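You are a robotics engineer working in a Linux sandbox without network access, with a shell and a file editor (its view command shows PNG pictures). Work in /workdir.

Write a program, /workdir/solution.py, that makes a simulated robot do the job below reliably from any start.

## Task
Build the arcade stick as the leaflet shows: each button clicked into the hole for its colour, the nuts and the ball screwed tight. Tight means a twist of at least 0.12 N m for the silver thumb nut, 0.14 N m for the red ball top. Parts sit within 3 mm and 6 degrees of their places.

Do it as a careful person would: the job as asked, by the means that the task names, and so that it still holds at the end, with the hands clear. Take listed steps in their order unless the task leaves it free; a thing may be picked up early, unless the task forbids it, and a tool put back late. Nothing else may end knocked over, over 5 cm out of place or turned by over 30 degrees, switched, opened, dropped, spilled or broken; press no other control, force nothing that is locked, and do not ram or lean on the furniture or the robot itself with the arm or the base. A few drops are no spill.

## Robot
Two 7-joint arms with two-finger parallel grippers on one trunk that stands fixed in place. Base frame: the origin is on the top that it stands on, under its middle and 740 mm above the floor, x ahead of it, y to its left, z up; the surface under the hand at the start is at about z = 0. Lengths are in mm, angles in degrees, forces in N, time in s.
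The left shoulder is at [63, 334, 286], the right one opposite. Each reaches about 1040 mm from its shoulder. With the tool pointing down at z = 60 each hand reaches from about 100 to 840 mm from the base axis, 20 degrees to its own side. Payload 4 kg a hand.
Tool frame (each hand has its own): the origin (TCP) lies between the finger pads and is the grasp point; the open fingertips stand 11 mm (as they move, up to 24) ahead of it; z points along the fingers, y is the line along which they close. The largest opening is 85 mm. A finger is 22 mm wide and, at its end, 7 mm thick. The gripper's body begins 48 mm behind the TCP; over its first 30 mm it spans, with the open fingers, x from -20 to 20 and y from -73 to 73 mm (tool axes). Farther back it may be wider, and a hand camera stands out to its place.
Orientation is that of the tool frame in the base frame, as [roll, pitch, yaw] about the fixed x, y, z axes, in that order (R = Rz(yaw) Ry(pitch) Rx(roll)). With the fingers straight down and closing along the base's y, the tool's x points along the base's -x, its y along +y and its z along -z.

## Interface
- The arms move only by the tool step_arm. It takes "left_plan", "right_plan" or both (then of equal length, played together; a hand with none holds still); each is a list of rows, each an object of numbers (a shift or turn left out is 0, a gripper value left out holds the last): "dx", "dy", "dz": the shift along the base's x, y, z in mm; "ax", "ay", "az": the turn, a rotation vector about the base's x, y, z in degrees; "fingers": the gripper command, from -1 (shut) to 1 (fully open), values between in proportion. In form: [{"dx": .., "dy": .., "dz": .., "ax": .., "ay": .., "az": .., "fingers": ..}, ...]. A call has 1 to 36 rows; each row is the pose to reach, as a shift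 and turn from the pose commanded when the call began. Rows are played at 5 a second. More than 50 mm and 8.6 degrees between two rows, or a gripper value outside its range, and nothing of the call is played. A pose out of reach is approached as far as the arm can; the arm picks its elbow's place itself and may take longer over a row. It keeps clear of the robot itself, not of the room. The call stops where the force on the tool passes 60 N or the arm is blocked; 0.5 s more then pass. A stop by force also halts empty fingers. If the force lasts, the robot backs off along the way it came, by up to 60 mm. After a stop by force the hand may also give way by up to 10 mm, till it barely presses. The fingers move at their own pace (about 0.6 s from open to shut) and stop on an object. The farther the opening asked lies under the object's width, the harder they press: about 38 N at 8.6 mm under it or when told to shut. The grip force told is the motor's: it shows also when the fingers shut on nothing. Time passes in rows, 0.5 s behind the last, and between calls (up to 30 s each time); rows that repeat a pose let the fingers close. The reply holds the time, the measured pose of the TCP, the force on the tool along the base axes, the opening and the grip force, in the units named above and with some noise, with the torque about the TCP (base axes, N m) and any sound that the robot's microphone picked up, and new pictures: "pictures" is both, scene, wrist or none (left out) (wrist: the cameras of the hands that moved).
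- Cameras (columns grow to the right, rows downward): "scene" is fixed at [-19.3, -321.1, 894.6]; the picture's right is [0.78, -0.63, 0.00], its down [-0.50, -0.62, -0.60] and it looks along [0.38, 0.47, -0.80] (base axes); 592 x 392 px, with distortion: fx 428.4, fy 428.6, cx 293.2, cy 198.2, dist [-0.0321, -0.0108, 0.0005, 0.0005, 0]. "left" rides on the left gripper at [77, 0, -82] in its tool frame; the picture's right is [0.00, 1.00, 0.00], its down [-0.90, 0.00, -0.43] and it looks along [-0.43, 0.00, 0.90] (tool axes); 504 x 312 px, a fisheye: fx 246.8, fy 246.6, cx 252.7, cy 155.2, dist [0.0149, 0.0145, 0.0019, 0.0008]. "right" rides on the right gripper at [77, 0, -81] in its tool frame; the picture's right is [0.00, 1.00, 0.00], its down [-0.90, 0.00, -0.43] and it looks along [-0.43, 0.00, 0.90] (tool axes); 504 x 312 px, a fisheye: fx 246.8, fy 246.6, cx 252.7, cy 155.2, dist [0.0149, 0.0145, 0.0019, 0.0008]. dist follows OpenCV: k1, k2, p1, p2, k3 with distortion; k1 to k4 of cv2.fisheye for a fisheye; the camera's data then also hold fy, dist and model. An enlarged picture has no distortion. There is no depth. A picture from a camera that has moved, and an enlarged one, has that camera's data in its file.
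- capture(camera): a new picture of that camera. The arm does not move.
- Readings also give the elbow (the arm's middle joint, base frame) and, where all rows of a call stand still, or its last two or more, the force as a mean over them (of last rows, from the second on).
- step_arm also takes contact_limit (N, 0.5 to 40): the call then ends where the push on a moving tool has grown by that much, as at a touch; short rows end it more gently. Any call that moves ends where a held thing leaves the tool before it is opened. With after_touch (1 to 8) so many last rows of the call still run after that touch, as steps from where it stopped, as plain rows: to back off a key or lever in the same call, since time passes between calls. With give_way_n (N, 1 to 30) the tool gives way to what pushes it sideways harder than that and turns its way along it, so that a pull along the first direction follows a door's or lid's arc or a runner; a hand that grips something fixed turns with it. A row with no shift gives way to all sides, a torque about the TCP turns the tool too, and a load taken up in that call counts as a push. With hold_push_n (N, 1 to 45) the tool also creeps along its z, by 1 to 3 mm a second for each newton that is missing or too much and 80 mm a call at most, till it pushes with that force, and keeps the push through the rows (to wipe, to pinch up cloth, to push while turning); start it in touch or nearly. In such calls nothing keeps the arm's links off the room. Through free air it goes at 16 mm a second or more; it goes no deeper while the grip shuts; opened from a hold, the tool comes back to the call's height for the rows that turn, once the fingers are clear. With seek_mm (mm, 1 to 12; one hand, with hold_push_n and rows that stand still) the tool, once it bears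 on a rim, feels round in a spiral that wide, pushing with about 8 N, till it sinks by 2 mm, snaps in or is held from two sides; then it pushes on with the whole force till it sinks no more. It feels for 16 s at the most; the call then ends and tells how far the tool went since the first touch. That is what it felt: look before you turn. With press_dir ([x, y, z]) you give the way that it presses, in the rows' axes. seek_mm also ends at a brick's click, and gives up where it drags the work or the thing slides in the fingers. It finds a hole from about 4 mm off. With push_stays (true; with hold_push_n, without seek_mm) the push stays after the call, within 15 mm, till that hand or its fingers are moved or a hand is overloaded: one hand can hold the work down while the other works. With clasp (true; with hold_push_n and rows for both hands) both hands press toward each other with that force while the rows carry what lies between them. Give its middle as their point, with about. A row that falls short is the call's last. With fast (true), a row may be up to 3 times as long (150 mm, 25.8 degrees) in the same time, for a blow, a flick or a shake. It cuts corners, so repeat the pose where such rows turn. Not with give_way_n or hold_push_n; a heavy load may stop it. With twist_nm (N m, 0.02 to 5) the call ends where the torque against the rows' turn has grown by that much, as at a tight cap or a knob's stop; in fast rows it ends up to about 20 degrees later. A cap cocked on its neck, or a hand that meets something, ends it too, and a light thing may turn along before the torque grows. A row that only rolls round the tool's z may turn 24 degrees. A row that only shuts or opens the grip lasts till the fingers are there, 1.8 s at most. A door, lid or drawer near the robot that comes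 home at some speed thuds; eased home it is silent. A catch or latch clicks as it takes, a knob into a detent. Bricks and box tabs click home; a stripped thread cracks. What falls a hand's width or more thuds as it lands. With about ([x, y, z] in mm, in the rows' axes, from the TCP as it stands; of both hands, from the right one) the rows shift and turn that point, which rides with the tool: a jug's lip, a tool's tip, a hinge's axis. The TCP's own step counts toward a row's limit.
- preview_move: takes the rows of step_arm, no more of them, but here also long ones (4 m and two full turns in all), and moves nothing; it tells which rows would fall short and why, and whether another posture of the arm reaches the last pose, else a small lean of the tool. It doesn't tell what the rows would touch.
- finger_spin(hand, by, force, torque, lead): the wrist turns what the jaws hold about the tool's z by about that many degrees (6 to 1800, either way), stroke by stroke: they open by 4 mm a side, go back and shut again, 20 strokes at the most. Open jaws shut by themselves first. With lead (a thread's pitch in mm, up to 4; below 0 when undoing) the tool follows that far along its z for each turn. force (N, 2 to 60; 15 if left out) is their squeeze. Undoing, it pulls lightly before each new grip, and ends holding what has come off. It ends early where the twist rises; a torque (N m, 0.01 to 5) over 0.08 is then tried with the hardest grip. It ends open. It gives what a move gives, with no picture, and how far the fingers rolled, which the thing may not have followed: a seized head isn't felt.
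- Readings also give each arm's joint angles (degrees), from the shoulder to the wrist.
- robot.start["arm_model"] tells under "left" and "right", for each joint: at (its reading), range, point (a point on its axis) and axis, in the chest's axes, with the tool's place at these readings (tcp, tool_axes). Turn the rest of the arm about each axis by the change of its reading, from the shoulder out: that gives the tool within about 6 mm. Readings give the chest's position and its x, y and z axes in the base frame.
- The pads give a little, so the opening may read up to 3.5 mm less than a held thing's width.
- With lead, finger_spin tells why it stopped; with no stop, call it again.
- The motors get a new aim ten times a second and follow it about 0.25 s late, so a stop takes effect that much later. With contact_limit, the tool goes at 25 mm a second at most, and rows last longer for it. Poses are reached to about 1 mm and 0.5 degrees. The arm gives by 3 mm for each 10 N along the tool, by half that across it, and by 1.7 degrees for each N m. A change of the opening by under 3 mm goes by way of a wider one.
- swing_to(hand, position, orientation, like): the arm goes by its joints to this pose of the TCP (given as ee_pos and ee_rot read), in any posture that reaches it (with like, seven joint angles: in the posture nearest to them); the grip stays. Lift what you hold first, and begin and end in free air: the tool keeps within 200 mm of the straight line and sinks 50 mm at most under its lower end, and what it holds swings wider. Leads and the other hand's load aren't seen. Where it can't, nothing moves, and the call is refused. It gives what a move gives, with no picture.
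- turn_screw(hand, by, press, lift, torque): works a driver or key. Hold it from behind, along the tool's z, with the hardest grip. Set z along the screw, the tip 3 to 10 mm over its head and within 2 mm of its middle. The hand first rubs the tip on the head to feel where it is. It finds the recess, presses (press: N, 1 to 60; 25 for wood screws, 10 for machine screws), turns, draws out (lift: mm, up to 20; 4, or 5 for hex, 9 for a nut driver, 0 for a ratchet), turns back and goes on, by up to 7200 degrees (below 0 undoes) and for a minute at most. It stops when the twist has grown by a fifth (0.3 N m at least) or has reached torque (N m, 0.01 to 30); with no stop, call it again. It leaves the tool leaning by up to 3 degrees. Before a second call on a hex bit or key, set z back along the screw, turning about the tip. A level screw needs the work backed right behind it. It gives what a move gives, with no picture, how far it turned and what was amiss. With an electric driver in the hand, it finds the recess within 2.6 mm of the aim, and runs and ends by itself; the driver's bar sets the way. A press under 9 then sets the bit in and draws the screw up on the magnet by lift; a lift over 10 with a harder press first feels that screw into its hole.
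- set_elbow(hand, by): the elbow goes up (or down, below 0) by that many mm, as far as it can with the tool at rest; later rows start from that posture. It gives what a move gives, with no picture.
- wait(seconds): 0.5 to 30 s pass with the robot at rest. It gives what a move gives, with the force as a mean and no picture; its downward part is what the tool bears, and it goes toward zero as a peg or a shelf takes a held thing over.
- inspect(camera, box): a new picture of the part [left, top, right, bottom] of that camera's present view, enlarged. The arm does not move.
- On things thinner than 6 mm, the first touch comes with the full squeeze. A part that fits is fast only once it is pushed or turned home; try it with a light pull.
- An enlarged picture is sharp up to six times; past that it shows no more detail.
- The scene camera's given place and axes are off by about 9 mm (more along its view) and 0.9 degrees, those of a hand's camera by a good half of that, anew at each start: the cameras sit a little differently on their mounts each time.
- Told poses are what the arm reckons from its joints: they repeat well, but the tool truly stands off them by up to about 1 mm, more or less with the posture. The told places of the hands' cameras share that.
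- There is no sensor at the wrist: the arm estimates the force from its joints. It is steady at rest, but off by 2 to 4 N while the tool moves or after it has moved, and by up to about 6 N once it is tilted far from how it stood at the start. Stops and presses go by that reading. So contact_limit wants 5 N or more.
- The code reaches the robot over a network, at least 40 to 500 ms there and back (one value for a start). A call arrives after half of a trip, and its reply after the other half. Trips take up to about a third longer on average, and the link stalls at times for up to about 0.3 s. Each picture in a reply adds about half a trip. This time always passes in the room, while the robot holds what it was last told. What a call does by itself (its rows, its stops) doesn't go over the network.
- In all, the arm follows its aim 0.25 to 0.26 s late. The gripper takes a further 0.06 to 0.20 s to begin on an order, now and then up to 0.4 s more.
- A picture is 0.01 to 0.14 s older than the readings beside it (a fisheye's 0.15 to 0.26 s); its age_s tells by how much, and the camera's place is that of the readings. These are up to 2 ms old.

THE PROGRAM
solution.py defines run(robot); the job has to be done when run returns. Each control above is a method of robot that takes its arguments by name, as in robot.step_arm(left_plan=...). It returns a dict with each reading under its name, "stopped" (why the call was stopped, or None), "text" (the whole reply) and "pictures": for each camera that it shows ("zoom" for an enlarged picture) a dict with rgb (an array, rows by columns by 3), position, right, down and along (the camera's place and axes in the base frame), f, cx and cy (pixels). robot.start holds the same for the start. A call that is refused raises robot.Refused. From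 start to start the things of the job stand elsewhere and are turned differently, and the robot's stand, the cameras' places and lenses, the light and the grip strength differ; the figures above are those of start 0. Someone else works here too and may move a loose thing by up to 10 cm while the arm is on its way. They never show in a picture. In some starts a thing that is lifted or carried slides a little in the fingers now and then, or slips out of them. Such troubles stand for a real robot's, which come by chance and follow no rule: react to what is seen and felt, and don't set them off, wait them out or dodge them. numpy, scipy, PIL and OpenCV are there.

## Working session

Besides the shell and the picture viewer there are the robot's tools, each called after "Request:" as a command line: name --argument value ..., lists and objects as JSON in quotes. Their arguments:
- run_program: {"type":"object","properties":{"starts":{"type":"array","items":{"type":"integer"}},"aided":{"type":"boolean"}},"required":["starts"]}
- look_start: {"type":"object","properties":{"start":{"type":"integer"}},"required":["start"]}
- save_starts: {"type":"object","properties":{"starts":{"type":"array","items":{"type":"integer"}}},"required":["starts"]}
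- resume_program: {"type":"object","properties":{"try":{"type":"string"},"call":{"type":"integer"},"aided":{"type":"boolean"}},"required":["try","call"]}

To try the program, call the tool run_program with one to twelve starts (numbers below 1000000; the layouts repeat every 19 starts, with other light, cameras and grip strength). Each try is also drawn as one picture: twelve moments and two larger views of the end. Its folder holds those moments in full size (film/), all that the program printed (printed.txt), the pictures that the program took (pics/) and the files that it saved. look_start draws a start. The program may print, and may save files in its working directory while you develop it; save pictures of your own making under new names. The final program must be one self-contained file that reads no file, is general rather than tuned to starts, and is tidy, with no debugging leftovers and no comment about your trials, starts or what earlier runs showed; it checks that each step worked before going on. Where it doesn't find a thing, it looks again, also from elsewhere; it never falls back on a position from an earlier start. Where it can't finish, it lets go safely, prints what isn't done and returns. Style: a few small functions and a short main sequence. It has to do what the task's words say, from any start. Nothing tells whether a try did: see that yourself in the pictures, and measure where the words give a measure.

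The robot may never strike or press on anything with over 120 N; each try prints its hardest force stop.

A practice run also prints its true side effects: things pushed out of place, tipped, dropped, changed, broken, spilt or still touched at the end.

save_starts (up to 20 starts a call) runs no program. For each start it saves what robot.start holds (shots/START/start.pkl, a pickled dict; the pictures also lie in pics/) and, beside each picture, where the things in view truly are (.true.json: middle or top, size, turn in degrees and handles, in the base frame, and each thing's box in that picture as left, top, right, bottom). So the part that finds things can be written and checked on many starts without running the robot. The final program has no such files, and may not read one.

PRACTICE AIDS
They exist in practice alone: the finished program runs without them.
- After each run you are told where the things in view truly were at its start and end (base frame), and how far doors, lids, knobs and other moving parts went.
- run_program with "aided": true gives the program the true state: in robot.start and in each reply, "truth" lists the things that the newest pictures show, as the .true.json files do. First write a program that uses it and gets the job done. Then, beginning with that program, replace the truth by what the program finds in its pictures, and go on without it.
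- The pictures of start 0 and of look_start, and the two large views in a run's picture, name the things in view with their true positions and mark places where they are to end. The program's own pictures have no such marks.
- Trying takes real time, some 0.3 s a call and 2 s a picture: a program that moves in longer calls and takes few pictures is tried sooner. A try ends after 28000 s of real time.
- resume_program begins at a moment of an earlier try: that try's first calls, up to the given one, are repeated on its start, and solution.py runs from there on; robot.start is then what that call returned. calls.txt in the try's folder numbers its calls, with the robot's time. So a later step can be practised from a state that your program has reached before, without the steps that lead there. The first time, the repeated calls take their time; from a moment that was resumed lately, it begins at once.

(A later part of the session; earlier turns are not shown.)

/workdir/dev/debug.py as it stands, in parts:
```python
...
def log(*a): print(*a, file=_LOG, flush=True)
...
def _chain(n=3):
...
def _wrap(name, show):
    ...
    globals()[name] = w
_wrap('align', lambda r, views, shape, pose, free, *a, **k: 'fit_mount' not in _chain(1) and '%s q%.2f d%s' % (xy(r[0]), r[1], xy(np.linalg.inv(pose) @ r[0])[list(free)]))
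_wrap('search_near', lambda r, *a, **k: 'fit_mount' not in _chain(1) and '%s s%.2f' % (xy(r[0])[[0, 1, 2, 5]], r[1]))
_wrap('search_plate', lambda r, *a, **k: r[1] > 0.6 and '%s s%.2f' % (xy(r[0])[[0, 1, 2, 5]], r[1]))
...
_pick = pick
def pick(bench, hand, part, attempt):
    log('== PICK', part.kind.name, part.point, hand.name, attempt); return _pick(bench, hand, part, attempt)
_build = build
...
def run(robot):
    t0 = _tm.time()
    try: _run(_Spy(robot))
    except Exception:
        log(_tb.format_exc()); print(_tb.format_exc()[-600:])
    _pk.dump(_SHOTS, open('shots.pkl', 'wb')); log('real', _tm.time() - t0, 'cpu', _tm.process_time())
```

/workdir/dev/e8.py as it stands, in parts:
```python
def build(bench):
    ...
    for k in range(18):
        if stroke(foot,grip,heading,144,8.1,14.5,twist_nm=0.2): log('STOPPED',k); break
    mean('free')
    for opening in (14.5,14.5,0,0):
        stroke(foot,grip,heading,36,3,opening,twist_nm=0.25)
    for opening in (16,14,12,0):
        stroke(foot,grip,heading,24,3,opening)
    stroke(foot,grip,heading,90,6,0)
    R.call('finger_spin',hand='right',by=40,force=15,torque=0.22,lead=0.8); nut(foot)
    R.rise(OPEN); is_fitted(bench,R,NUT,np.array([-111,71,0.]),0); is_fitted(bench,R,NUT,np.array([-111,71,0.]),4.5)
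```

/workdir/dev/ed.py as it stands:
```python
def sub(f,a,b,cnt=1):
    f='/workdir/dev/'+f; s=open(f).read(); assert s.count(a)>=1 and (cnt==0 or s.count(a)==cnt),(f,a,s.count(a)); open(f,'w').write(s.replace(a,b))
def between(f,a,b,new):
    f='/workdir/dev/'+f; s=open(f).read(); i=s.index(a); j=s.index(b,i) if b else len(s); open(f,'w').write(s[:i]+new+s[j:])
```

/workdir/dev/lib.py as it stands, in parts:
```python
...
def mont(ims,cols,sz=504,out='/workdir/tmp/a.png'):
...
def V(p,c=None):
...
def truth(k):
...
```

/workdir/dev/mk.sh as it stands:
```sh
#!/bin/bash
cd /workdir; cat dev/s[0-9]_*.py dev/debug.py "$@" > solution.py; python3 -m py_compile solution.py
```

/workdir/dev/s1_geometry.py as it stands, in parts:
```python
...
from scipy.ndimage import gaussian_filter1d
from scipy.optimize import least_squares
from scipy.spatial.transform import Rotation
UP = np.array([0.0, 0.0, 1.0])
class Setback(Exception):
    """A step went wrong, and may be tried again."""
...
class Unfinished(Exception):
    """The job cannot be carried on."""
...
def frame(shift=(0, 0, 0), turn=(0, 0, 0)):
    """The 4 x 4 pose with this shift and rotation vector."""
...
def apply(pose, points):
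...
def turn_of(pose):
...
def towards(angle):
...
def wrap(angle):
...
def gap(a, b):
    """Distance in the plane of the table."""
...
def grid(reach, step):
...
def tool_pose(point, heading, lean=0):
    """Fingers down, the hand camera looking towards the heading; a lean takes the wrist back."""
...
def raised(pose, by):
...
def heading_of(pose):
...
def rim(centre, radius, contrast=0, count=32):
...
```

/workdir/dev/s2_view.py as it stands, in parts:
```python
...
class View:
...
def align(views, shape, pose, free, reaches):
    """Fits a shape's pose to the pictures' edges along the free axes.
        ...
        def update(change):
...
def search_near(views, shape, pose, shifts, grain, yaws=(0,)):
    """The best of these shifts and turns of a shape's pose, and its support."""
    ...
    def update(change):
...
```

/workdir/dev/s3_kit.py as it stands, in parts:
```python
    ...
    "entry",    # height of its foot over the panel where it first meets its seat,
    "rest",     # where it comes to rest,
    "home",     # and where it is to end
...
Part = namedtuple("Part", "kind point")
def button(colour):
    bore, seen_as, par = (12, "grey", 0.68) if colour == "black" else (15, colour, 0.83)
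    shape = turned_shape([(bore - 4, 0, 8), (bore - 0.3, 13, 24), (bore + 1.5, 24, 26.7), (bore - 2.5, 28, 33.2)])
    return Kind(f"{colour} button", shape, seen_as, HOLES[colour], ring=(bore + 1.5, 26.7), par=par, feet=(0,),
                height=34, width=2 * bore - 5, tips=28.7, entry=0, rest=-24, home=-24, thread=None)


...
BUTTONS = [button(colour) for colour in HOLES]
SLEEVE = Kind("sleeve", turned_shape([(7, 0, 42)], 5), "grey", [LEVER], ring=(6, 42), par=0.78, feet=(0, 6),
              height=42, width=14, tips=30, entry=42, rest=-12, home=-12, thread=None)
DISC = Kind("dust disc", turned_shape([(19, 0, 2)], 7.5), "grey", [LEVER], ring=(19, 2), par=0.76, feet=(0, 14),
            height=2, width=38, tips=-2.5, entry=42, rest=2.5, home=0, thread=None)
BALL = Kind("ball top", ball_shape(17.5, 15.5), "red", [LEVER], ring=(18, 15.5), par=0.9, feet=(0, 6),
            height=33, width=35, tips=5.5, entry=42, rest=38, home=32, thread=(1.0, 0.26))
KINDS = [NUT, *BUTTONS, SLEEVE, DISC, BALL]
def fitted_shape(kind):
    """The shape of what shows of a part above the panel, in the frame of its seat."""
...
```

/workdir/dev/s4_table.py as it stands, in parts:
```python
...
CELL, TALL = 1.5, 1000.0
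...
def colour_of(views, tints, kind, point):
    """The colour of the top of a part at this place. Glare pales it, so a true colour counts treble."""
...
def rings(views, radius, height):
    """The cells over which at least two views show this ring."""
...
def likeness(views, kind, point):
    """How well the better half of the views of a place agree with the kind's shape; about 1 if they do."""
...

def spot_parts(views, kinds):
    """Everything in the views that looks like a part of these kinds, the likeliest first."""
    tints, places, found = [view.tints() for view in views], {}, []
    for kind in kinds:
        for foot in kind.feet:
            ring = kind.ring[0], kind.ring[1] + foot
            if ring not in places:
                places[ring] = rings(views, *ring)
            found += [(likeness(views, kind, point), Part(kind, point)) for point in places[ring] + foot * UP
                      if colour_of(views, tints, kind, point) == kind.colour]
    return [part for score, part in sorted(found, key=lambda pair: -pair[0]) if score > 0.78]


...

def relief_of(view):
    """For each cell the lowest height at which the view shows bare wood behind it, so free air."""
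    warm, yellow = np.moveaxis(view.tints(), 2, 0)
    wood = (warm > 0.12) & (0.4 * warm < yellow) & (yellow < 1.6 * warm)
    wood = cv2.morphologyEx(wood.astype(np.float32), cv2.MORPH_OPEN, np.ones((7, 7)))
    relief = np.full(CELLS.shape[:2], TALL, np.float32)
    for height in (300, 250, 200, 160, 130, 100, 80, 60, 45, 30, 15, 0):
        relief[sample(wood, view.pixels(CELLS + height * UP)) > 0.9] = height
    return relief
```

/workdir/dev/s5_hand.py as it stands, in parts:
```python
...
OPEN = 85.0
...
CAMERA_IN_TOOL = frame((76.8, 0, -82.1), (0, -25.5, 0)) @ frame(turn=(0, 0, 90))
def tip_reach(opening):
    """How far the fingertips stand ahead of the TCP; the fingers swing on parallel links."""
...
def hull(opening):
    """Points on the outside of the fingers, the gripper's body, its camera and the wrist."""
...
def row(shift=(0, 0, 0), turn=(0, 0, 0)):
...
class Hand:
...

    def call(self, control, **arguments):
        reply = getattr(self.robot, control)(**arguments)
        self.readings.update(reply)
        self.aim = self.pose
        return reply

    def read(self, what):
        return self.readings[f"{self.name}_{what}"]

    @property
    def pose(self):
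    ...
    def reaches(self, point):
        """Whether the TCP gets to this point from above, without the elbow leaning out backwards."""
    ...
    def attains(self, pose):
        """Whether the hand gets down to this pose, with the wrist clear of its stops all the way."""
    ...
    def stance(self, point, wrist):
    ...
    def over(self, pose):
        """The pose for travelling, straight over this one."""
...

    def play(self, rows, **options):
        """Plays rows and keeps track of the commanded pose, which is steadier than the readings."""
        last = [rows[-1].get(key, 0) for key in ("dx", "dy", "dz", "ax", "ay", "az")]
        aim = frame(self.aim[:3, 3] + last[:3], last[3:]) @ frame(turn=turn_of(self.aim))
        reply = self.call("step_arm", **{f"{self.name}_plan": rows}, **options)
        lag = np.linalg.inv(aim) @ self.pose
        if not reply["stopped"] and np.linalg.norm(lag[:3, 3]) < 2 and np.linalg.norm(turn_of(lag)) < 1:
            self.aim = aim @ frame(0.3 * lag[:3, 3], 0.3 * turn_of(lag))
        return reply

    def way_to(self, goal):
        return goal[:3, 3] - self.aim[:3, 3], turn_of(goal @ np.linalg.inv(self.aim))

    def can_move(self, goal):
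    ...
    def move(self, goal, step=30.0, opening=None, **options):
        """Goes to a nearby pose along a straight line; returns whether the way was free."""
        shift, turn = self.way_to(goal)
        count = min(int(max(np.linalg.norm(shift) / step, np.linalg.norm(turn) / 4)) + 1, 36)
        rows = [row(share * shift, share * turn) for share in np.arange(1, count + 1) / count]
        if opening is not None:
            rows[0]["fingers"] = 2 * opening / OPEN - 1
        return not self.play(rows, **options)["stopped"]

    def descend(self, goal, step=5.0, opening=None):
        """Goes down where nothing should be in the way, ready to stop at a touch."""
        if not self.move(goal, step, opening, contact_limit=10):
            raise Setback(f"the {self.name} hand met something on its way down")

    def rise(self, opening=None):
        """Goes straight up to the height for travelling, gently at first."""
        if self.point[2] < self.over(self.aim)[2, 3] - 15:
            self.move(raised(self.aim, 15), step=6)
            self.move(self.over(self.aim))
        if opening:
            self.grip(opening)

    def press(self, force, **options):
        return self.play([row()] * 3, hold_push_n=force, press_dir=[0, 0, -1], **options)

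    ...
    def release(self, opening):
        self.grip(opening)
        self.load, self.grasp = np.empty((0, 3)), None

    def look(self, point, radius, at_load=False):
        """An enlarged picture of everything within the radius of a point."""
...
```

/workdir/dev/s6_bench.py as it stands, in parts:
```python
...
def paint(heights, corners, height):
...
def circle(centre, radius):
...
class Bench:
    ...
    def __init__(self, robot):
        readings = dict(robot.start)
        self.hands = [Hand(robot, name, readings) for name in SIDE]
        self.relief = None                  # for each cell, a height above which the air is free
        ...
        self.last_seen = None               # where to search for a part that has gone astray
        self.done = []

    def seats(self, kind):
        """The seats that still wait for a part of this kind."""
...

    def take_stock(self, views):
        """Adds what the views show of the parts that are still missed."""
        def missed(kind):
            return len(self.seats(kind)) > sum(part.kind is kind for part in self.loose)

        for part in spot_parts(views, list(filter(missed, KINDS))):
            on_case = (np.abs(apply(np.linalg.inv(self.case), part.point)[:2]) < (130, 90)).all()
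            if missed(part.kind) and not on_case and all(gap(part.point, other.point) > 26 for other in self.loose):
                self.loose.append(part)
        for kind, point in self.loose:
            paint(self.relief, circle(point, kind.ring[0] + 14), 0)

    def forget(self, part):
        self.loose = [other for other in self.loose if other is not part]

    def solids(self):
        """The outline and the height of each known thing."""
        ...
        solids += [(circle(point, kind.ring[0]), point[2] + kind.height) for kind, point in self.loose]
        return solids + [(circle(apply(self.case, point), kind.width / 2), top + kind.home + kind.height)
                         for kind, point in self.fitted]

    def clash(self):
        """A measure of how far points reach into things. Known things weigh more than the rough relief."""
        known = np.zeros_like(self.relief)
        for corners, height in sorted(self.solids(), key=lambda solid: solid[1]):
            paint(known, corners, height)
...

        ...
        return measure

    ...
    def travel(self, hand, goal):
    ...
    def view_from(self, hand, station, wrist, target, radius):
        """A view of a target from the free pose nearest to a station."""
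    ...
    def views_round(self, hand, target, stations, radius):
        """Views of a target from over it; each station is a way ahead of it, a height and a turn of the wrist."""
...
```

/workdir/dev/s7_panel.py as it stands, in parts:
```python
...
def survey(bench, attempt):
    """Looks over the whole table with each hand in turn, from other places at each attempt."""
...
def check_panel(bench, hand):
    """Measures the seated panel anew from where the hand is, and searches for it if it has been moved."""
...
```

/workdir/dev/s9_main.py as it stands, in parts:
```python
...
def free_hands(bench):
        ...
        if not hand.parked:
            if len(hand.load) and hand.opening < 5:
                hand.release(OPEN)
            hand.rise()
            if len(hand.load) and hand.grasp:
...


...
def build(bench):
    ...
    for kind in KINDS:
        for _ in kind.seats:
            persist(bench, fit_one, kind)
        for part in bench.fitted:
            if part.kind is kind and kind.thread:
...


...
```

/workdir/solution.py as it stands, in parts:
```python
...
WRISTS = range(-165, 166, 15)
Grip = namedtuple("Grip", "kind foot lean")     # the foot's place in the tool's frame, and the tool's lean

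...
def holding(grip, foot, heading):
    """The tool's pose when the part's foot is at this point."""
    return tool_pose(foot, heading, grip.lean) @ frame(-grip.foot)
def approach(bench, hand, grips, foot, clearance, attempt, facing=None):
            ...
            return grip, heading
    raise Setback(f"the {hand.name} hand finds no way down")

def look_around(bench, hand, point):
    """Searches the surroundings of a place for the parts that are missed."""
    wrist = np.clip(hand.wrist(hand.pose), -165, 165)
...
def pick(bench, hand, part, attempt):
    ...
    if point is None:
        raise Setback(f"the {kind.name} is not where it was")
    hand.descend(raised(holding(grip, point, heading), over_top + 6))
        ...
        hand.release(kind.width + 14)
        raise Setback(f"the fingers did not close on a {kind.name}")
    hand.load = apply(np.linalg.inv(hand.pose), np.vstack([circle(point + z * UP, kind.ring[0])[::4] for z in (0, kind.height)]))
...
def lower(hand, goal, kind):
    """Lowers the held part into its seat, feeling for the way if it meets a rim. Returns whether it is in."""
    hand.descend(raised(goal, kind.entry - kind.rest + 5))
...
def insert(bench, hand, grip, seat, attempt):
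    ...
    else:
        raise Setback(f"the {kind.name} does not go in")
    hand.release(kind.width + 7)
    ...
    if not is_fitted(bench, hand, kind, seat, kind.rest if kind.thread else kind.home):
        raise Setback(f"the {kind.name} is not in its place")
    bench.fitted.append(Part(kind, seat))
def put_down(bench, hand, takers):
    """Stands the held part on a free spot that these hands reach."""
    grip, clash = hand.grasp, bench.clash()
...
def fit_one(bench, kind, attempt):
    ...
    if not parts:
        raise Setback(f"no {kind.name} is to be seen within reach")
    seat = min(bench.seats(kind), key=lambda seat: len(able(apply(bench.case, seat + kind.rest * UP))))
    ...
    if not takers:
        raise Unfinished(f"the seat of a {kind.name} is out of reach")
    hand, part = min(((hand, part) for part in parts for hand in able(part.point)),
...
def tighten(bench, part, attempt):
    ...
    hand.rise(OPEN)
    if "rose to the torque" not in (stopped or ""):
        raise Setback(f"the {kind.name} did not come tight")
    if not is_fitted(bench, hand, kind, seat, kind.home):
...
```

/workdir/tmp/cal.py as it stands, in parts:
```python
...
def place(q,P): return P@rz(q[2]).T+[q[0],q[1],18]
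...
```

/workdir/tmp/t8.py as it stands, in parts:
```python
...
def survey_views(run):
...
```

```bash
cd /workdir; cp -r dev dev_bak2; python3 - <<'E'
exec(open('dev/ed.py').read())
# ---- hand
between('s5_hand.py','    def call(self, control','    def read(self','''    def call(self, control, **arguments):
        reply = getattr(self.robot, control)(**arguments)
        self.readings.update(reply)
        self.aim = self.pose
        if len(self.load) and self.opening < 4:
            self.load, self.grasp = np.empty((0, 3)), None
            raise Setback(f"the {self.name} hand lost what it held")
        return reply

''')
between('s5_hand.py','    def play(self','    def way_to','''    def play(self, rows, **options):
        """Plays rows and keeps track of the commanded pose; returns whether they were played to the end."""
        last = [rows[-1].get(key, 0) for key in ("dx", "dy", "dz", "ax", "ay", "az")]
        aim = frame(self.aim[:3, 3] + last[:3], last[3:]) @ frame(turn=turn_of(self.aim))
        ended = not self.call("step_arm", **{f"{self.name}_plan": rows}, **options)["stopped"]
        if ended and "hold_push_n" not in options:
            self.aim = aim
        return ended

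''')
between('s5_hand.py','        count = min(int(max(np.linalg.norm(shift)','    def descend','''        count = min(int(max(np.linalg.norm(shift) / step, np.linalg.norm(turn) / 8)) + 1, 36)
        rows = [row(share * shift, share * turn) for share in np.arange(1, count + 1) / count]
        if opening is not None:
            rows[0]["fingers"] = 2 * opening / OPEN - 1
        free = self.play(rows, **options)
        lag = np.linalg.inv(self.aim) @ self.pose
        trust = 0.3 if np.linalg.norm(lag[:3, 3]) < 2 and np.linalg.norm(turn_of(lag)) < 1 else 1
        self.aim = self.aim @ frame(trust * lag[:3, 3], trust * turn_of(lag))
        return free

''')
sub('s5_hand.py','        return self.play([row()] * 3, hold_push_n','        self.play([row()] * 3, hold_push_n')
sub('s5_hand.py','''        self.grip(opening)
        self.load, self.grasp = np.empty((0, 3)), None''','''        self.load, self.grasp = np.empty((0, 3)), None
        self.grip(opening)''')
# ---- kit
sub('s3_kit.py','height=34, width=2 * bore - 5, tips=28.7, entry=0, rest=-24, home=-24','height=34, width=2 * bore + 3, tips=20, entry=0, rest=-16, home=-24')
sub('s3_kit.py','height=42, width=14, tips=30,','height=42, width=14, tips=20,')
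sub('s3_kit.py','tips=-2.5, entry=42, rest=2.5, home=0','tips=-5, entry=42, rest=7, home=0')
sub('s3_kit.py','"rest",     # where it comes to rest,','"rest",     # where it is let go,')
# ---- table
sub('s1_geometry.py','from scipy.optimize import least_squares','from scipy.optimize import least_squares, linear_sum_assignment')
between('s4_table.py','def spot_parts','def relief_of','''def sightings(views, kinds):
    """Everything in the views that looks like a part of these kinds, with its likeness."""
    tints, places, found = [view.tints() for view in views], {}, []
    for kind in kinds:
        for foot in kind.feet:
            ring = kind.ring[0], kind.ring[1] + foot
            if ring not in places:
                places[ring] = rings(views, *ring)
            found += [(likeness(views, kind, point), Part(kind, point)) for point in places[ring] + foot * UP
                      if colour_of(views, tints, kind, point) == kind.colour]
    return sorted([pair for pair in found if pair[0] > 0.78], key=lambda pair: -pair[0])


def share_out(found, wanted):
    """The sightings that best make up the wanted kinds; each spot holds one part at most."""
    spots, choices = [], {}
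    for score, part in found:
        spot = next((i for i, point in enumerate(spots) if gap(point, part.point) < 22), len(spots))
        spots += [part.point] * (spot == len(spots))
        choices.setdefault((part.kind.name, spot), (score, part))
    table = [[choices.get((kind.name, spot), (0, None)) for spot in range(len(spots))] for kind in wanted]
    scores = np.reshape([score for line in table for score, _ in line], (len(wanted), len(spots)))
    return [table[i][j][1] for i, j in zip(*linear_sum_assignment(scores, maximize=True)) if scores[i, j]]


def pinpoint(views, kind, points):
    """The exact place of a part that close views show near one of the points, and its likeness there."""
    pose = max((search_near(views, kind.shape, frame(point), grid(8, 1), 0.8) for point in points),
               key=lambda match: match[1])[0]
    pose, quality = align(views, kind.shape, pose, (0, 1), (2, 1, 0.7))
    support = search_near(views, kind.shape, pose, grid(0.5, 0.5), 0.8)[1] / kind.par
    alike = colour_of(views, [view.tints() for view in views], kind, pose[:3, 3]) == kind.colour
    return pose[:3, 3], support * min(1, 0.5 + quality) * alike


def identify(view, part):
    """The part that a close view shows where this one was thought to be, or None."""
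    kinds = [kind for kind in KINDS if kind.colour == part.kind.colour]
    matches = [pinpoint([view], kind, [part.point if kind is part.kind else (*part.point[:2], kind.feet[-1])])
               for kind in kinds]
    best = int(np.argmax([score + 0.1 * (kind is part.kind) for kind, (_, score) in zip(kinds, matches)]))
    return Part(kinds[best], matches[best][0]) if matches[best][1] > 0.78 else None


''')
between('s6_bench.py','    def take_stock','    def forget','''    def take_stock(self, views):
        """Adds what the views show of the parts that are still missed."""
        def news(point):
            on_case = (np.abs(apply(np.linalg.inv(self.case), point)[:2]) < (130, 90)).all()
            return not on_case and all(gap(point, other.point) > 26 for other in self.loose)

        wanted = [kind for kind in KINDS for _ in self.seats(kind)[sum(part.kind is kind for part in self.loose):]]
        found = sightings(views, [kind for kind in KINDS if kind in wanted])
        self.loose += share_out([(score, part) for score, part in found if news(part.point)], wanted)
        for kind, point in self.loose:
            paint(self.relief, circle(point, kind.ring[0] + 14), 0)

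''')
between('s6_bench.py','        return solids + [(circle(apply(self.case, point), kind.width','    def clash','''        return solids + [(circle(apply(self.case, point), radius), top + kind.home + height)
                         for kind, point in self.fitted for radius, height in (kind.ring, (kind.ring[0] - 4, kind.height))]

''')
sub('s6_bench.py','for corners, height in sorted(self.solids()','for corners, height in sorted(self.solids()')
sub('s9_main.py','''            if len(hand.load) and hand.opening < 5:
                hand.release(OPEN)
''','')
sub('s9_main.py','''        for _ in kind.seats:
            persist(bench, fit_one, kind)
''','''        for seat in sorted(bench.seats(kind), key=lambda seat: len(hands_for(bench, kind, apply(bench.case, seat)))):
            persist(bench, fit, Part(kind, seat))
''')
E
cat > dev/s8_parts.py <<'E'

# ---------------------------------------------------------------- the loose parts

WRISTS = range(-165, 166, 15)
Grip = namedtuple("Grip", "kind foot lean")     # the foot's place in the tool's frame, and the tool's lean


def usual_grip(kind, lean, room=TALL):
    """The grip for a part with this much room under its foot."""
    tips = tool_pose((max(kind.tips, 0.5 - room) + lean / 8) * UP, 0, lean)
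    return Grip(kind, apply(np.linalg.inv(tips), (0, 0, 0)) + tip_reach(kind.width) * UP, lean)


def holding(grip, foot, heading):
    """The tool's pose when the part's foot is at this point."""
    return tool_pose(foot, heading, grip.lean) @ frame(-grip.foot)


def hands_for(bench, kind, point):
    return [hand for hand in bench.hands if hand.reaches(point + (kind.tips + 23) * UP)]


def headings(bench, hand, grip, foot):
    """The cost and the heading of clearly different ways to hold a part at a place, the freest first."""
    clash, options, distinct = bench.clash(), [], []
    on_panel = foot[2] > 20
    points = hull(grip.kind.width + (6 if on_panel else 14))
    for wrist in WRISTS:
        heading = heading_of(hand.stance(foot, wrist))
        pose = holding(grip, foot, heading)
        if hand.attains(pose):
            sight = on_panel * gap((pose @ CAMERA_IN_TOOL)[:3, 3], bench.case[:3, 3])
            options.append((clash(apply(pose, points)) + 0.2 * sight + 0.1 * abs(wrist - hand.wrist(hand.pose)), heading))
    for cost, heading in sorted(options):
        if all(abs(wrap(heading - taken)) > 25 for _, taken in distinct):
            distinct.append((cost, heading))
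    return distinct


def choose_grip(bench, hand, kind, places, attempt):
    """An upright or a leaning grip, whichever is freer at these places; the other one after two failures."""
    def cost(grip):
        return 6 * grip.lean + sum(min(headings(bench, hand, grip, foot), default=(1e6,))[0] for foot in places)

    return sorted((usual_grip(kind, lean, places[0][2]) for lean in (0, 12)), key=cost)[attempt % 4 == 2]


def approach(bench, hand, grip, foot, attempt=0):
    """Travels to over a place with the freest turn of the wrist, and returns the heading."""
    for _, heading in headings(bench, hand, grip, foot)[attempt % 2:][:6]:
        try:
            bench.travel(hand, hand.over(holding(grip, foot, heading)))
        except NoWay:
            continue
        if hand.can_move(holding(grip, foot, heading)):
            return heading
    raise Setback(f"the {hand.name} hand finds no way down")


def look_around(bench, hand, point):
    """Searches the surroundings of a place for the parts that are missed."""
    wrist = np.clip(hand.wrist(hand.pose), -165, 165)
    bench.take_stock([bench.view_from(hand, point * (1, 1, 0) + 80 * towards(angle) + 290 * UP, wrist, point, 170)
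                      for angle in (180, 60, -60)])


def find_level(bench, hand, part):
    """Tells from two sides whether a part stands on the table or on the holder."""
    kind, point = part
    views = bench.views_round(hand, point + kind.height / 2 * UP, [(0, 150, -60), (0, 150, 60)], 50)
    point, score = pinpoint(views, kind, [(*point[:2], foot) for foot in kind.feet])
    if score < 0.65:
        raise Setback(f"the {kind.name} is not where it was")
    return Part(kind, point)


def confirm(bench, hand, part):
    """Takes a close look at a part, and returns its exact place."""
    seen = identify(hand.look(part.point + part.kind.height / 2 * UP, 36), part)
    if seen is None:
        raise Setback(f"the {part.kind.name} is not where it was")
    if seen.kind is not part.kind:
        bench.loose = [other for other in bench.loose if other.kind is not seen.kind] + [seen]
        raise Setback(f"what looked like a {part.kind.name} is a {seen.kind.name}")
    return seen.point


def pick(bench, hand, part, bound_for, attempt):
    """Lifts a part off the table, with a grip that also suits the places it is bound for."""
    kind = part.kind
    bench.forget(part)
    bench.last_seen = part.point
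    if len(kind.feet) > 1:
        part = find_level(bench, hand, part)
    grip = choose_grip(bench, hand, kind, [part.point, *bound_for], attempt)
    heading = approach(bench, hand, grip, part.point, attempt)
    over_top = kind.height - kind.tips
    hand.descend(raised(holding(grip, part.point, heading), max(over_top + 20, 48 - kind.tips)), opening=kind.width + 14)
    point = confirm(bench, hand, part)
    hand.descend(raised(holding(grip, point, heading), over_top + 6))
    hand.descend(holding(grip, point, heading), step=4)
    grip = grip._replace(foot=apply(np.linalg.inv(hand.pose), point) * (1, 0, 1))
    hand.grip(0)
    if abs(hand.opening - kind.width + 0.5) > 3:
        hand.release(kind.width + 14)
        raise Setback(f"the fingers did not close on a {kind.name}")
    corners = np.vstack([circle(point + z * UP, kind.ring[0])[::4] for z in (0, kind.height)])
    hand.load, hand.grasp = apply(np.linalg.inv(hand.pose), corners), grip
    hand.rise()


def check_load(hand):
    """Looks at the part in the fingers, and notes where it has slid to."""
    kind = hand.grasp.kind
    if abs(hand.opening - kind.width + 0.5) > 3:
        raise Setback(f"the {kind.name} has shifted in the fingers")
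    held = frame(apply(hand.pose, hand.grasp.foot), heading_of(hand.pose) * UP)
    view = hand.look(held[:3, 3] + kind.height / 2 * UP, 32, at_load=True)
    pose, quality = align([view], kind.shape, held, (0, 1), (3, 2, 1, 0.6))
    if quality > 0.5 and gap(pose[:3, 3], held[:3, 3]) > 1.5:
        hand.grasp = hand.grasp._replace(foot=apply(np.linalg.inv(hand.pose), pose[:3, 3]))


def lower(hand, goal, kind):
    """Lowers the held part into its seat, feeling for the way if it meets a rim. Returns whether it is in."""
    hand.descend(raised(goal, kind.entry - kind.rest + 8))
    hand.move(raised(goal, -2), step=2.5, contact_limit=7)
    for _ in range(2):
        if hand.point[2] > goal[2, 3] + 2.5:
            hand.press(10, seek_mm=4)
    return hand.point[2] < goal[2, 3] + 2.5


def insert(bench, hand, seat):
    """Puts the held part into a seat, and lets go of it."""
    kind = hand.grasp.kind
    for retry in range(3):
        foot = apply(bench.case, seat + kind.rest * UP)
        heading = approach(bench, hand, hand.grasp, foot, retry)
        bench.last_seen = foot
        check_load(hand)
        check_panel(bench, hand)
        if lower(hand, holding(hand.grasp, apply(bench.case, seat + kind.rest * UP), heading), kind):
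            hand.release(kind.width + 6)
            bench.last_seen = None
            return
        hand.rise()
    raise Setback(f"the {kind.name} does not go in")


def click(bench, hand, part):
    """Presses a button, which stands in its hole under the hand, home with the shut fingertips."""
    goal = hand.aim.copy()
    goal[:3, 3] = apply(bench.case, part.point + (part.kind.home + part.kind.height) * UP) - tip_reach(0) * goal[:3, 2]
    hand.move(raised(goal, 15), step=8)
    hand.grip(0)
    hand.move(raised(goal, -3), step=2.5, contact_limit=10)
    hand.press(18)
    if abs(hand.point[2] - goal[2, 3]) > 3:
        raise Setback(f"the {part.kind.name} does not go home")


def is_seated(bench, hand, part):
    """Whether a look from where the hand is shows a part in its seat, home or not."""
    kind, pose = part.kind, bench.case @ frame(part.point)
    view = hand.look(apply(pose, max(kind.home, 0) * UP), 40)
    shifts = np.vstack([grid(1.5, 0.5) + height * UP for height in np.arange(0, kind.rest - kind.home + 1)])
    return search_near([view], fitted_shape(kind), pose, shifts, 0.8)[1] > 0.7 * kind.par


def put_down(bench, hand, takers):
    """Stands the held part on a free spot that these hands reach."""
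    grip, clash = hand.grasp, bench.clash()
    room = np.vstack([circle((0, 0, z), radius) for radius, z in ((1, 3), (20, 3), (40, 3), (65, 40), (100, 100))])
    spots = [spot for spot in grid(300, 15) + (300, 80, 0) if all(taker.reaches(spot + 40 * UP) for taker in takers)]
    spot = min(spots, key=lambda spot: clash(spot + room) + 0.2 * gap(spot, hand.point))
    heading = approach(bench, hand, grip, spot)
    hand.descend(raised(holding(grip, spot, heading), 18))
    hand.move(raised(holding(grip, spot, heading), -3), step=2, contact_limit=6)
    hand.release(grip.kind.width + 14)
    hand.rise(OPEN)
    bench.loose.append(Part(grip.kind, spot))
    bench.last_seen = None


def fetch(bench, kind, foot, attempt):
    """Gets a part of this kind into a hand that reaches the place, and returns that hand."""
    if bench.last_seen is not None:
        point, bench.last_seen = bench.last_seen, None
        look_around(bench, next(hand for hand in bench.hands if not hand.parked), point)
    if not any(part.kind is kind for part in bench.loose):
        bench.take_stock(survey(bench, attempt + 1))
    takers = hands_for(bench, kind, foot)
    options = [(hand, part) for part in bench.loose if part.kind is kind for hand in hands_for(bench, kind, part.point)]
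    if not options:
        raise Setback(f"no {kind.name} is to be seen within reach")
    hand, part = min(options, key=lambda pair: (pair[0] not in takers, pair[0].parked,
                                                len(hands_for(bench, kind, pair[1].point))))
    if hand not in takers:
        pick(bench, hand, part, [], attempt)
        put_down(bench, hand, bench.hands)
        hand, part = takers[0], bench.loose[-1]
    pick(bench, hand, part, [foot], attempt)
    return hand


def visit(bench, hand, part, attempt):
    """Takes an empty hand to over a seat. Returns the grip and the heading for working there."""
    foot = apply(bench.case, part.point + part.kind.rest * UP)
    grip = choose_grip(bench, hand, part.kind, [foot], attempt)
    heading = approach(bench, hand, grip, foot, attempt)
    check_panel(bench, hand)
    return grip, heading


def fit(bench, part, attempt):
    """Fills a seat. After a setback it first looks whether the part has got there all the same."""
    kind, foot = part.kind, apply(bench.case, part.point + part.kind.rest * UP)
    hand = min(hands_for(bench, kind, foot), key=lambda hand: hand.parked, default=None)
    if hand is None:
        raise Unfinished(f"the seat of a {kind.name} is out of reach")
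    if not (bench.tried is part and visit(bench, hand, part, 0) and is_seated(bench, hand, part)):
        hand = fetch(bench, kind, foot, attempt)
        bench.tried = part
        insert(bench, hand, part.point)
    if kind in BUTTONS:
        click(bench, hand, part)
    hand.rise(OPEN)
    if not is_seated(bench, hand, part):
        bench.last_seen = foot
        raise Setback(f"the {kind.name} is not in its place")
    bench.fitted.append(part)
    bench.last_seen = None


def tighten(bench, part, attempt):
    """Screws a part down until it is tight, in short strokes where the camera has no room to go round.

    The farther arm does it, as its elbow swings inwards.
    """
    kind, (lead, torque) = part.kind, part.kind.thread
    foot = apply(bench.case, part.point)
    hand = max(hands_for(bench, kind, foot), key=lambda hand: gap(hand.shoulder, foot))
    grip, heading = visit(bench, hand, part, attempt)
    foot = apply(bench.case, part.point + (kind.home + 1.5) * UP)
    roomy = not grip.lean and bench.clash()(circle(holding(grip, foot, heading)[:3, 3] + 66 * UP, 105)) < 30
    start = holding(grip, foot, heading) @ frame(turn=(0, 0, 0 if roomy else -30))
    hand.descend(raised(start, kind.height + 10), opening=kind.width + 10)
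    hand.descend(start, step=4)
    stroke, stopped = 720 if roomy else 60, None
    for _ in range(3600 // stroke):
        stopped = hand.call("finger_spin", hand=hand.name, by=stroke, force=15, torque=torque, lead=lead)["stopped"]
        if stopped:
            break
        hand.move(holding(grip, foot, heading_of(hand.pose)) if roomy else start)
    hand.rise(OPEN)
    if "rose to the torque" not in (stopped or ""):
        raise Setback(f"the {kind.name} did not come tight")
    if not is_seated(bench, hand, part):
        raise Setback(f"the {kind.name} is not in its place")
E
python3 - <<'E'
exec(open('/workdir/dev/ed.py').read())
sub('s6_bench.py',"        self.done = []\n","        self.tried = None                   # the part and the seat that a hand last set out for\n        self.done = []\n")
sub('debug.py','''def pick(bench, hand, part, attempt):
    log('== PICK', part.kind.name, part.point, hand.name, attempt); return _pick(bench, hand, part, attempt)''','''def pick(bench, hand, part, bound, attempt):
    log('== PICK', part.kind.name, part.point, hand.name, attempt); return _pick(bench, hand, part, bound, attempt)
_wrap('pinpoint', lambda r, views, kind, *a: '%s %s s%.2f' % (kind.name, r[0], r[1]))
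_wrap('choose_grip', lambda r, *a: r.lean and 'LEAN')
_wrap('click', lambda r, bench, hand, part: 'z %.1f' % (hand.point[2] - bench.case[2, 3] - 10 - tip_reach(0)))
_CK = {}
_persist = persist
def persist(bench, step, *a, **k):
    if bench.relief is not None:
        n = bench.hands[0].robot.n
        _CK[n] = dict(cams=[(h.camera.mount, h.camera.white, h.parked) for h in bench.hands], case=bench.case, done=list(bench.done), relief=cv2.imencode('.png', bench.relief.astype(np.uint16))[1].tobytes(),
                      loose=[(p.kind.name, p.point) for p in bench.loose], fitted=[(p.kind.name, p.point) for p in bench.fitted])
        log('== STEP', n, step.__name__, a and (a[0].kind.name, a[0].point[:2]))
    return _persist(bench, step, *a, **k)''')
sub('debug.py',"_pk.dump(_SHOTS, open('shots.pkl', 'wb'));","_pk.dump(_SHOTS, open('shots.pkl', 'wb')); _pk.dump(_CK, open('ck.pkl', 'wb'));")
sub('debug.py',"'fit_mount' not in _chain(1) and '%s q","_chain(1) not in ('fit_mount', 'pinpoint') and '%s q")
sub('debug.py',"'fit_mount' not in _chain(1) and '%s s","_chain(1) not in ('fit_mount', 'pinpoint') and '%s s")
E
cat tmp/t8.py | head -30
```

```text
exec(open('/workdir/dev/lib.py').read())
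def survey_views(run):
    S=load(run); M={p['hand']:(p['mount'],p['white']) for p in S if 'pick' in p['tag'] or 'look_around' in p['tag']}
    import re
    L=open(glob.glob('/workdir/runs/%s*'%run)[0]+'/log.txt').read()
    ms=[np.array(m.split(),float) for m in re.findall(r'fit_mount.*mount \[(.*)\]',L)]
    C={'left':cam(frame(ms[0][:3],ms[0][3:])),'right':cam(frame(ms[1][:3],ms[1][3:]))}
    vs=[V(p,C[p['hand']]) for p in S[:10]]
    C['right'].white=white_of(vs[:5]); C['left'].white=white_of(vs[5:])
    return vs,S
if __name__=='__main__':
  for run in ('017_start24','017_start19','017_start20','017_start29'):
    vs,S=survey_views(run); tints=[v.tints() for v in vs]; print(run)
    for kind in (BUTTONS[1],BALL):
        for foot in kind.feet:
            for p in rings(vs,kind.ring[0],kind.ring[1]+foot)+foot*UP:
                if colour_of(vs,tints,kind,p)=='red' and likeness(vs,kind,p)>0.6: print('  ',kind.name,p,'%.2f'%likeness(vs,kind,p))
  S=load('017_start24'); mont([np.ascontiguousarray(S[i]['rgb'][::-1,::-1,::-1]) for i in (0,4,61,65,66,67)],3,400)
```

```bash
cd /workdir; cat > tmp/t9.py <<'E'
__name__='x'; exec(open('/workdir/tmp/t8.py').read())
import re
for run in ('017_start24','017_start19','017_start20','017_start29'):
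    vs,S=survey_views(run); t=time.time()
    wanted=[k for k in KINDS for _ in k.seats]
    got=share_out(sightings(vs,KINDS),wanted); print(run,len(got),'%.1fs'%(time.time()-t),' '.join('%s(%d,%d,%d)'%(p.kind.name[:3],*p.point) for p in got))
    L=open(glob.glob('/workdir/runs/%s*'%run)[0]+'/log.txt').read(); cur=None
    for line in L.split('\n'):
        m=re.match(r'== PICK (.*) \[(.*)\]',line)
        if m: cur=Part([k for k in KINDS if k.name==m[1]][0],np.array(m[2].split(),float))
        m=re.match(r'#\d+ shot (\d+) pick<pick',line)
        if m:
            v=V(S[int(m[1])]); t=time.time(); r=identify(v,cur); t=time.time()-t
            print('   ',cur.kind.name,cur.point,'->',r and (r.kind.name,r.point),'%.1fs'%t,['%s %.2f'%(k.name[:4],pinpoint([v],k,[cur.point if k is cur.kind else (*cur.point[:2],k.feet[-1])])[1]) for k in KINDS if k.colour==cur.kind.colour])
E
python3 tmp/t9.py
```

```text
017_start24 19 12.0s thu(522,338,0) thu(518,224,0) thu(515,300,0) thu(510,161,0) bla(465,335,0) bla(450,224,0) bla(437,276,0) bla(446,141,0) red(614,-34,0) red(117,77,0) yel(443,11,0) yel(303,54,0) gre(363,74,0) gre(48,117,0) blu(426,80,0) blu(290,-4,0) sle(165,203,0) dus(512,51,14) bal(512,2,6)
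    thumb nut [510.5 161.    0. ] -> ('thumb nut', array([511.24, 163.48,   0.  ])) 0.2s ['thum 1.06', 'blac 0.00', 'slee 0.12', 'dust 0.23']
    thumb nut [522.5 338.    0. ] -> ('thumb nut', array([523.64, 339.07,   0.  ])) 0.1s ['thum 1.06', 'blac 0.19', 'slee 0.31', 'dust 0.00']
    thumb nut [515.  300.5   0. ] -> ('thumb nut', array([515.93, 300.21,   0.  ])) 0.2s ['thum 1.07', 'blac 0.00', 'slee 0.48', 'dust 0.00']
    thumb nut [518. 224.   0.] -> ('thumb nut', array([518.58, 224.48,   0.  ])) 0.1s ['thum 1.09', 'blac 0.00', 'slee 0.31', 'dust 0.00']
    black button [465.5 335.    0. ] -> ('black button', array([465.84, 336.13,   0.  ])) 0.2s ['thum 0.34', 'blac 1.18', 'slee 0.20', 'dust 0.51']
    black button [437.  276.5   0. ] -> None 0.1s ['thum 0.00', 'blac 0.00', 'slee 0.00', 'dust 0.00']
    black button [501.5 243.5   0. ] -> ('black button', array([501.3 , 243.73,   0.  ])) 0.1s ['thum 0.32', 'blac 1.00', 'slee 0.00', 'dust 0.00']
    black button [446.  141.5   0. ] -> ('black button', array([447.17, 142.99,   0.  ])) 0.2s ['thum 0.43', 'blac 1.08', 'slee 0.38', 'dust 0.00']
    black button [450.5 224.    0. ] -> ('black button', array([451.57, 225.5 ,   0.  ])) 0.2s ['thum 0.45', 'blac 1.04', 'slee 0.00', 'dust 0.36']
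    red button [117.5  77.    0. ] -> ('red button', array([117.73,  76.01,   0.  ])) 0.1s ['red  0.99', 'ball 0.70']
    red button [510.5   0.5   0. ] -> ('ball top', array([512.06,  -0.37,   6.  ])) 0.1s ['red  0.60', 'ball 1.05']
    red button [510.5  -1.    0. ] -> ('ball top', array([511.95,  -0.06,   6.  ])) 0.1s ['red  0.62', 'ball 1.07']
    red button [510.5  -1.    0. ] -> ('ball top', array([512.64,  -0.4 ,   6.  ])) 0.1s ['red  0.66', 'ball 1.05']
    red button [510.5  -1.    0. ] -> ('ball top', array([512.43,  -0.56,   6.  ])) 0.1s ['red  0.58', 'ball 1.05']
    red button [510.5  -1.    0. ] -> ('ball top', array([512.78,  -0.15,   6.  ])) 0.1s ['red  0.60', 'ball 1.07']
017_start19 19 10.9s thu(419,138,0) thu(438,65,0) thu(488,393,0) thu(444,255,0) bla(416,195,0) bla(110,206,0) bla(221,-19,0) bla(465,126,0) red(105,-22,0) red(342,-23,0) yel(159,-95,0) yel(519,-182,0) gre(410,2,0) gre(365,-98,0) blu(111,78,0) blu(281,-35,0) sle(246,-97,0) dus(464,-70,14) bal(464,-119,0)
    thumb nut [438.5  65.    0. ] -> ('thumb nut', array([437.8,  66.3,   0. ])) 0.1s ['thum 1.05', 'blac 0.34', 'slee 0.00', 'dust 0.17']
    thumb nut [419.  138.5   0. ] -> ('thumb nut', array([418.32, 138.8 ,   0.  ])) 0.1s ['thum 1.04', 'blac 0.36', 'slee 0.00', 'dust 0.00']
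    thumb nut [444.5 255.5   0. ] -> ('thumb nut', array([444.18, 256.66,   0.  ])) 0.1s ['thum 1.02', 'blac 0.36', 'slee 0.00', 'dust 0.22']
    thumb nut [488.  393.5   0. ] -> ('thumb nut', array([488.84, 393.8 ,   0.  ])) 0.1s ['thum 1.05', 'blac 0.31', 'slee 0.16', 'dust 0.19']
    thumb nut [449.  345.5   0. ] -> ('thumb nut', array([449.69, 345.94,   0.  ])) 0.1s ['thum 1.00', 'blac 0.27', 'slee 0.21', 'dust 0.24']
    thumb nut [449.  345.5   0. ] -> ('thumb nut', array([449.77, 346.15,   0.  ])) 0.1s ['thum 0.98', 'blac 0.26', 'slee 0.23', 'dust 0.24']
    black button [416.  195.5   0. ] -> ('black button', array([415.56, 195.  ,   0.  ])) 0.1s ['thum 0.53', 'blac 1.10', 'slee 0.38', 'dust 0.41']
    black button [465.5 126.5   0. ] -> ('black button', array([465.15, 125.77,   0.  ])) 0.1s ['thum 0.32', 'blac 1.05', 'slee 0.24', 'dust 0.59']
    black button [221. -19.   0.] -> ('black button', array([220.33, -20.55,   0.  ])) 0.1s ['thum 0.31', 'blac 1.00', 'slee 0.18', 'dust 0.30']
    black button [435. 230.   0.] -> ('black button', array([434.54, 230.69,   0.  ])) 0.1s ['thum 0.44', 'blac 1.17', 'slee 0.23', 'dust 0.62']
    black button [435. 230.   0.] -> ('black button', array([435.62, 229.95,   0.  ])) 0.1s ['thum 0.36', 'blac 1.18', 'slee 0.27', 'dust 0.60']
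    black button [435. 230.   0.] -> ('black button', array([435.01, 229.64,   0.  ])) 0.1s ['thum 0.45', 'blac 1.17', 'slee 0.23', 'dust 0.49']
017_start20 19 10.3s thu(501,74,0) thu(465,141,0) thu(519,15,0) thu(507,129,0) bla(440,-8,0) bla(447,78,0) bla(450,216,0) bla(147,-17,0) red(108,-151,0) red(204,-136,0) yel(456,-173,0) yel(126,-37,0) gre(362,-158,0) gre(263,-92,0) blu(203,-68,0) blu(633,-214,0) sle(183,0,0) dus(510,-94,14) bal(422,-85,0)
    thumb nut [519.5  15.5   0. ] -> ('thumb nut', array([519.19,  16.7 ,   0.  ])) 0.1s ['thum 1.09', 'blac 0.15', 'slee 0.27', 'dust 0.28']
    thumb nut [501.5  74.    0. ] -> ('thumb nut', array([502.07,  73.97,   0.  ])) 0.1s ['thum 1.08', 'blac 0.16', 'slee 0.31', 'dust 0.28']
    thumb nut [506.  129.5   0. ] -> ('thumb nut', array([505.37, 130.15,   0.  ])) 0.1s ['thum 1.10', 'blac 0.11', 'slee 0.32', 'dust 0.00']
    thumb nut [465.5 141.5   0. ] -> ('thumb nut', array([465.24, 143.14,   0.  ])) 0.1s ['thum 1.01', 'blac 0.20', 'slee 0.25', 'dust 0.23']
    black button [440.   -8.5   0. ] -> ('black button', array([440.99,  -6.74,   0.  ])) 0.1s ['thum 0.36', 'blac 1.10', 'slee 0.39', 'dust 0.40']
    black button [450.5 216.5   0. ] -> ('black button', array([449.53, 217.21,   0.  ])) 0.1s ['thum 0.36', 'blac 1.19', 'slee 0.26', 'dust 0.67']
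    black button [447.5  78.5   0. ] -> ('black button', array([447.58,  78.61,   0.  ])) 0.1s ['thum 0.42', 'blac 1.19', 'slee 0.27', 'dust 0.57']
    black button [450.5 357.5   0. ] -> None 0.1s ['thum 0.00', 'blac 0.00', 'slee 0.00', 'dust 0.00']
    black button [146.   90.5   0. ] -> ('black button', array([147.09,  89.44,   0.  ])) 0.1s ['thum 0.47', 'blac 1.09', 'slee 0.34', 'dust 0.44']
    red button [ 204.5 -136.     0. ] -> ('red button', array([ 204.13, -134.96,    0.  ])) 0.1s ['red  0.88', 'ball 0.52']
    red button [ 108.5 -151.     0. ] -> ('red button', array([ 110.5 , -152.11,    0.  ])) 0.1s ['red  1.03', 'ball 0.60']
017_start29 18 9.8s thu(350,69,0) thu(402,204,0) thu(411,365,0) thu(408,320,0) bla(356,360,0) bla(93,219,0) bla(348,222,0) bla(74,170,0) red(285,-14,0) red(71,84,0) yel(347,-16,0) gre(509,-56,0) gre(120,-22,0) blu(351,132,0) blu(234,59,0) sle(171,8,0) dus(414,98,14) bal(452,-2,0)
    thumb nut [350.   69.5   0. ] -> ('thumb nut', array([350.31,  70.28,   0.  ])) 0.1s ['thum 1.03', 'blac 0.37', 'slee 0.24', 'dust 0.20']
    thumb nut [402.5 204.5   0. ] -> ('thumb nut', array([404.24, 205.76,   0.  ])) 0.1s ['thum 1.02', 'blac 0.36', 'slee 0.22', 'dust 0.00']
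    thumb nut [ 15. 155.   0.] -> ('thumb nut', array([ 14.89, 155.87,   0.  ])) 0.1s ['thum 1.01', 'blac 0.37', 'slee 0.20', 'dust 0.18']
    thumb nut [ 15. 155.   0.] -> ('thumb nut', array([ 16.01, 155.25,   0.  ])) 0.1s ['thum 1.07', 'blac 0.38', 'slee 0.00', 'dust 0.00']
    thumb nut [ 15. 155.   0.] -> ('thumb nut', array([ 15.62, 155.76,   0.  ])) 0.1s ['thum 1.00', 'blac 0.16', 'slee 0.11', 'dust 0.11']
```

```bash
cd /workdir; cat > tmp/t10.py <<'E'
__name__='x'; exec(open('/workdir/tmp/t8.py').read())
ims=[]
for run,k in (('017_start20',1),('017_start29',10),('017_start19',0)):
    vs,S=survey_views(run)
    print([(t['name'][:3],t['centre'][:2]) for t in truth(k) if 'button' in t['name']])
    for s,p in sightings(vs,[BALL,BUTTONS[1]]): print('  ',p.kind.name,p.point,'%.2f'%s)
    for i in (0,4): ims.append(np.ascontiguousarray(S[i]['rgb'][:,:,::-1]))
mont(ims,3,480)
E
python3 tmp/t10.py
```

```text
[('but', [390.0, 342.0]), ('red', [109.0, -152.0]), ('red', [205.0, -137.0]), ('yel', [127.0, -37.0]), ('yel', [457.0, -175.0]), ('gre', [264.0, -93.0]), ('gre', [364.0, -160.0]), ('blu', [636.0, -216.0]), ('blu', [204.0, -69.0])]
   ball top [422. -85.   0.] 0.99
   ball top [420.5 -85.    6. ] 0.98
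   red button [419.  -86.5   0. ] 0.95
   ball top [ 105.5 -151.     6. ] 0.83
   red button [ 204.5 -136.     0. ] 0.82
   ball top [ 201.5 -136.     6. ] 0.82
   red button [ 108.5 -151.     0. ] 0.81
   ball top [ 102.5 -151.     0. ] 0.80
[('but', [277.0, 484.0]), ('red', [285.0, -15.0]), ('red', [70.0, 86.0]), ('yel', [-47.0, 85.0]), ('yel', [348.0, -16.0]), ('gre', [508.0, -57.0]), ('gre', [119.0, -21.0]), ('blu', [354.0, 135.0]), ('blu', [235.0, 59.0])]
   ball top [452.   -2.5   0. ] 1.02
   ball top [449.   -2.5   6. ] 0.99
   red button [285.5 -14.5   0. ] 0.98
   red button [71.  84.5  0. ] 0.96
   red button [447.5  -2.5   0. ] 0.94
   ball top [285.5 -13.    6. ] 0.93
   ball top [65. 86.  0.] 0.92
   ball top [284.  -11.5   0. ] 0.91
   ball top [68. 86.  6.] 0.89
[('but', [327.0, 384.0]), ('red', [344.0, -23.0]), ('red', [106.0, -22.0]), ('yel', [159.0, -95.0]), ('yel', [521.0, -184.0]), ('gre', [412.0, 2.0]), ('gre', [366.0, -99.0]), ('blu', [281.0, -35.0]), ('blu', [112.0, 79.0])]
   red button [342.5 -23.5   0. ] 1.00
   ball top [ 464.  -119.5    0. ] 0.97
   ball top [ 464. -121.    6.] 0.97
   ball top [342.5 -20.5   6. ] 0.96
   red button [ 462.5 -122.5    0. ] 0.95
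   ball top [342.5 -19.    0. ] 0.91
   red button [105.5 -22.    0. ] 0.88
   ball top [104.  -20.5   6. ] 0.88
```

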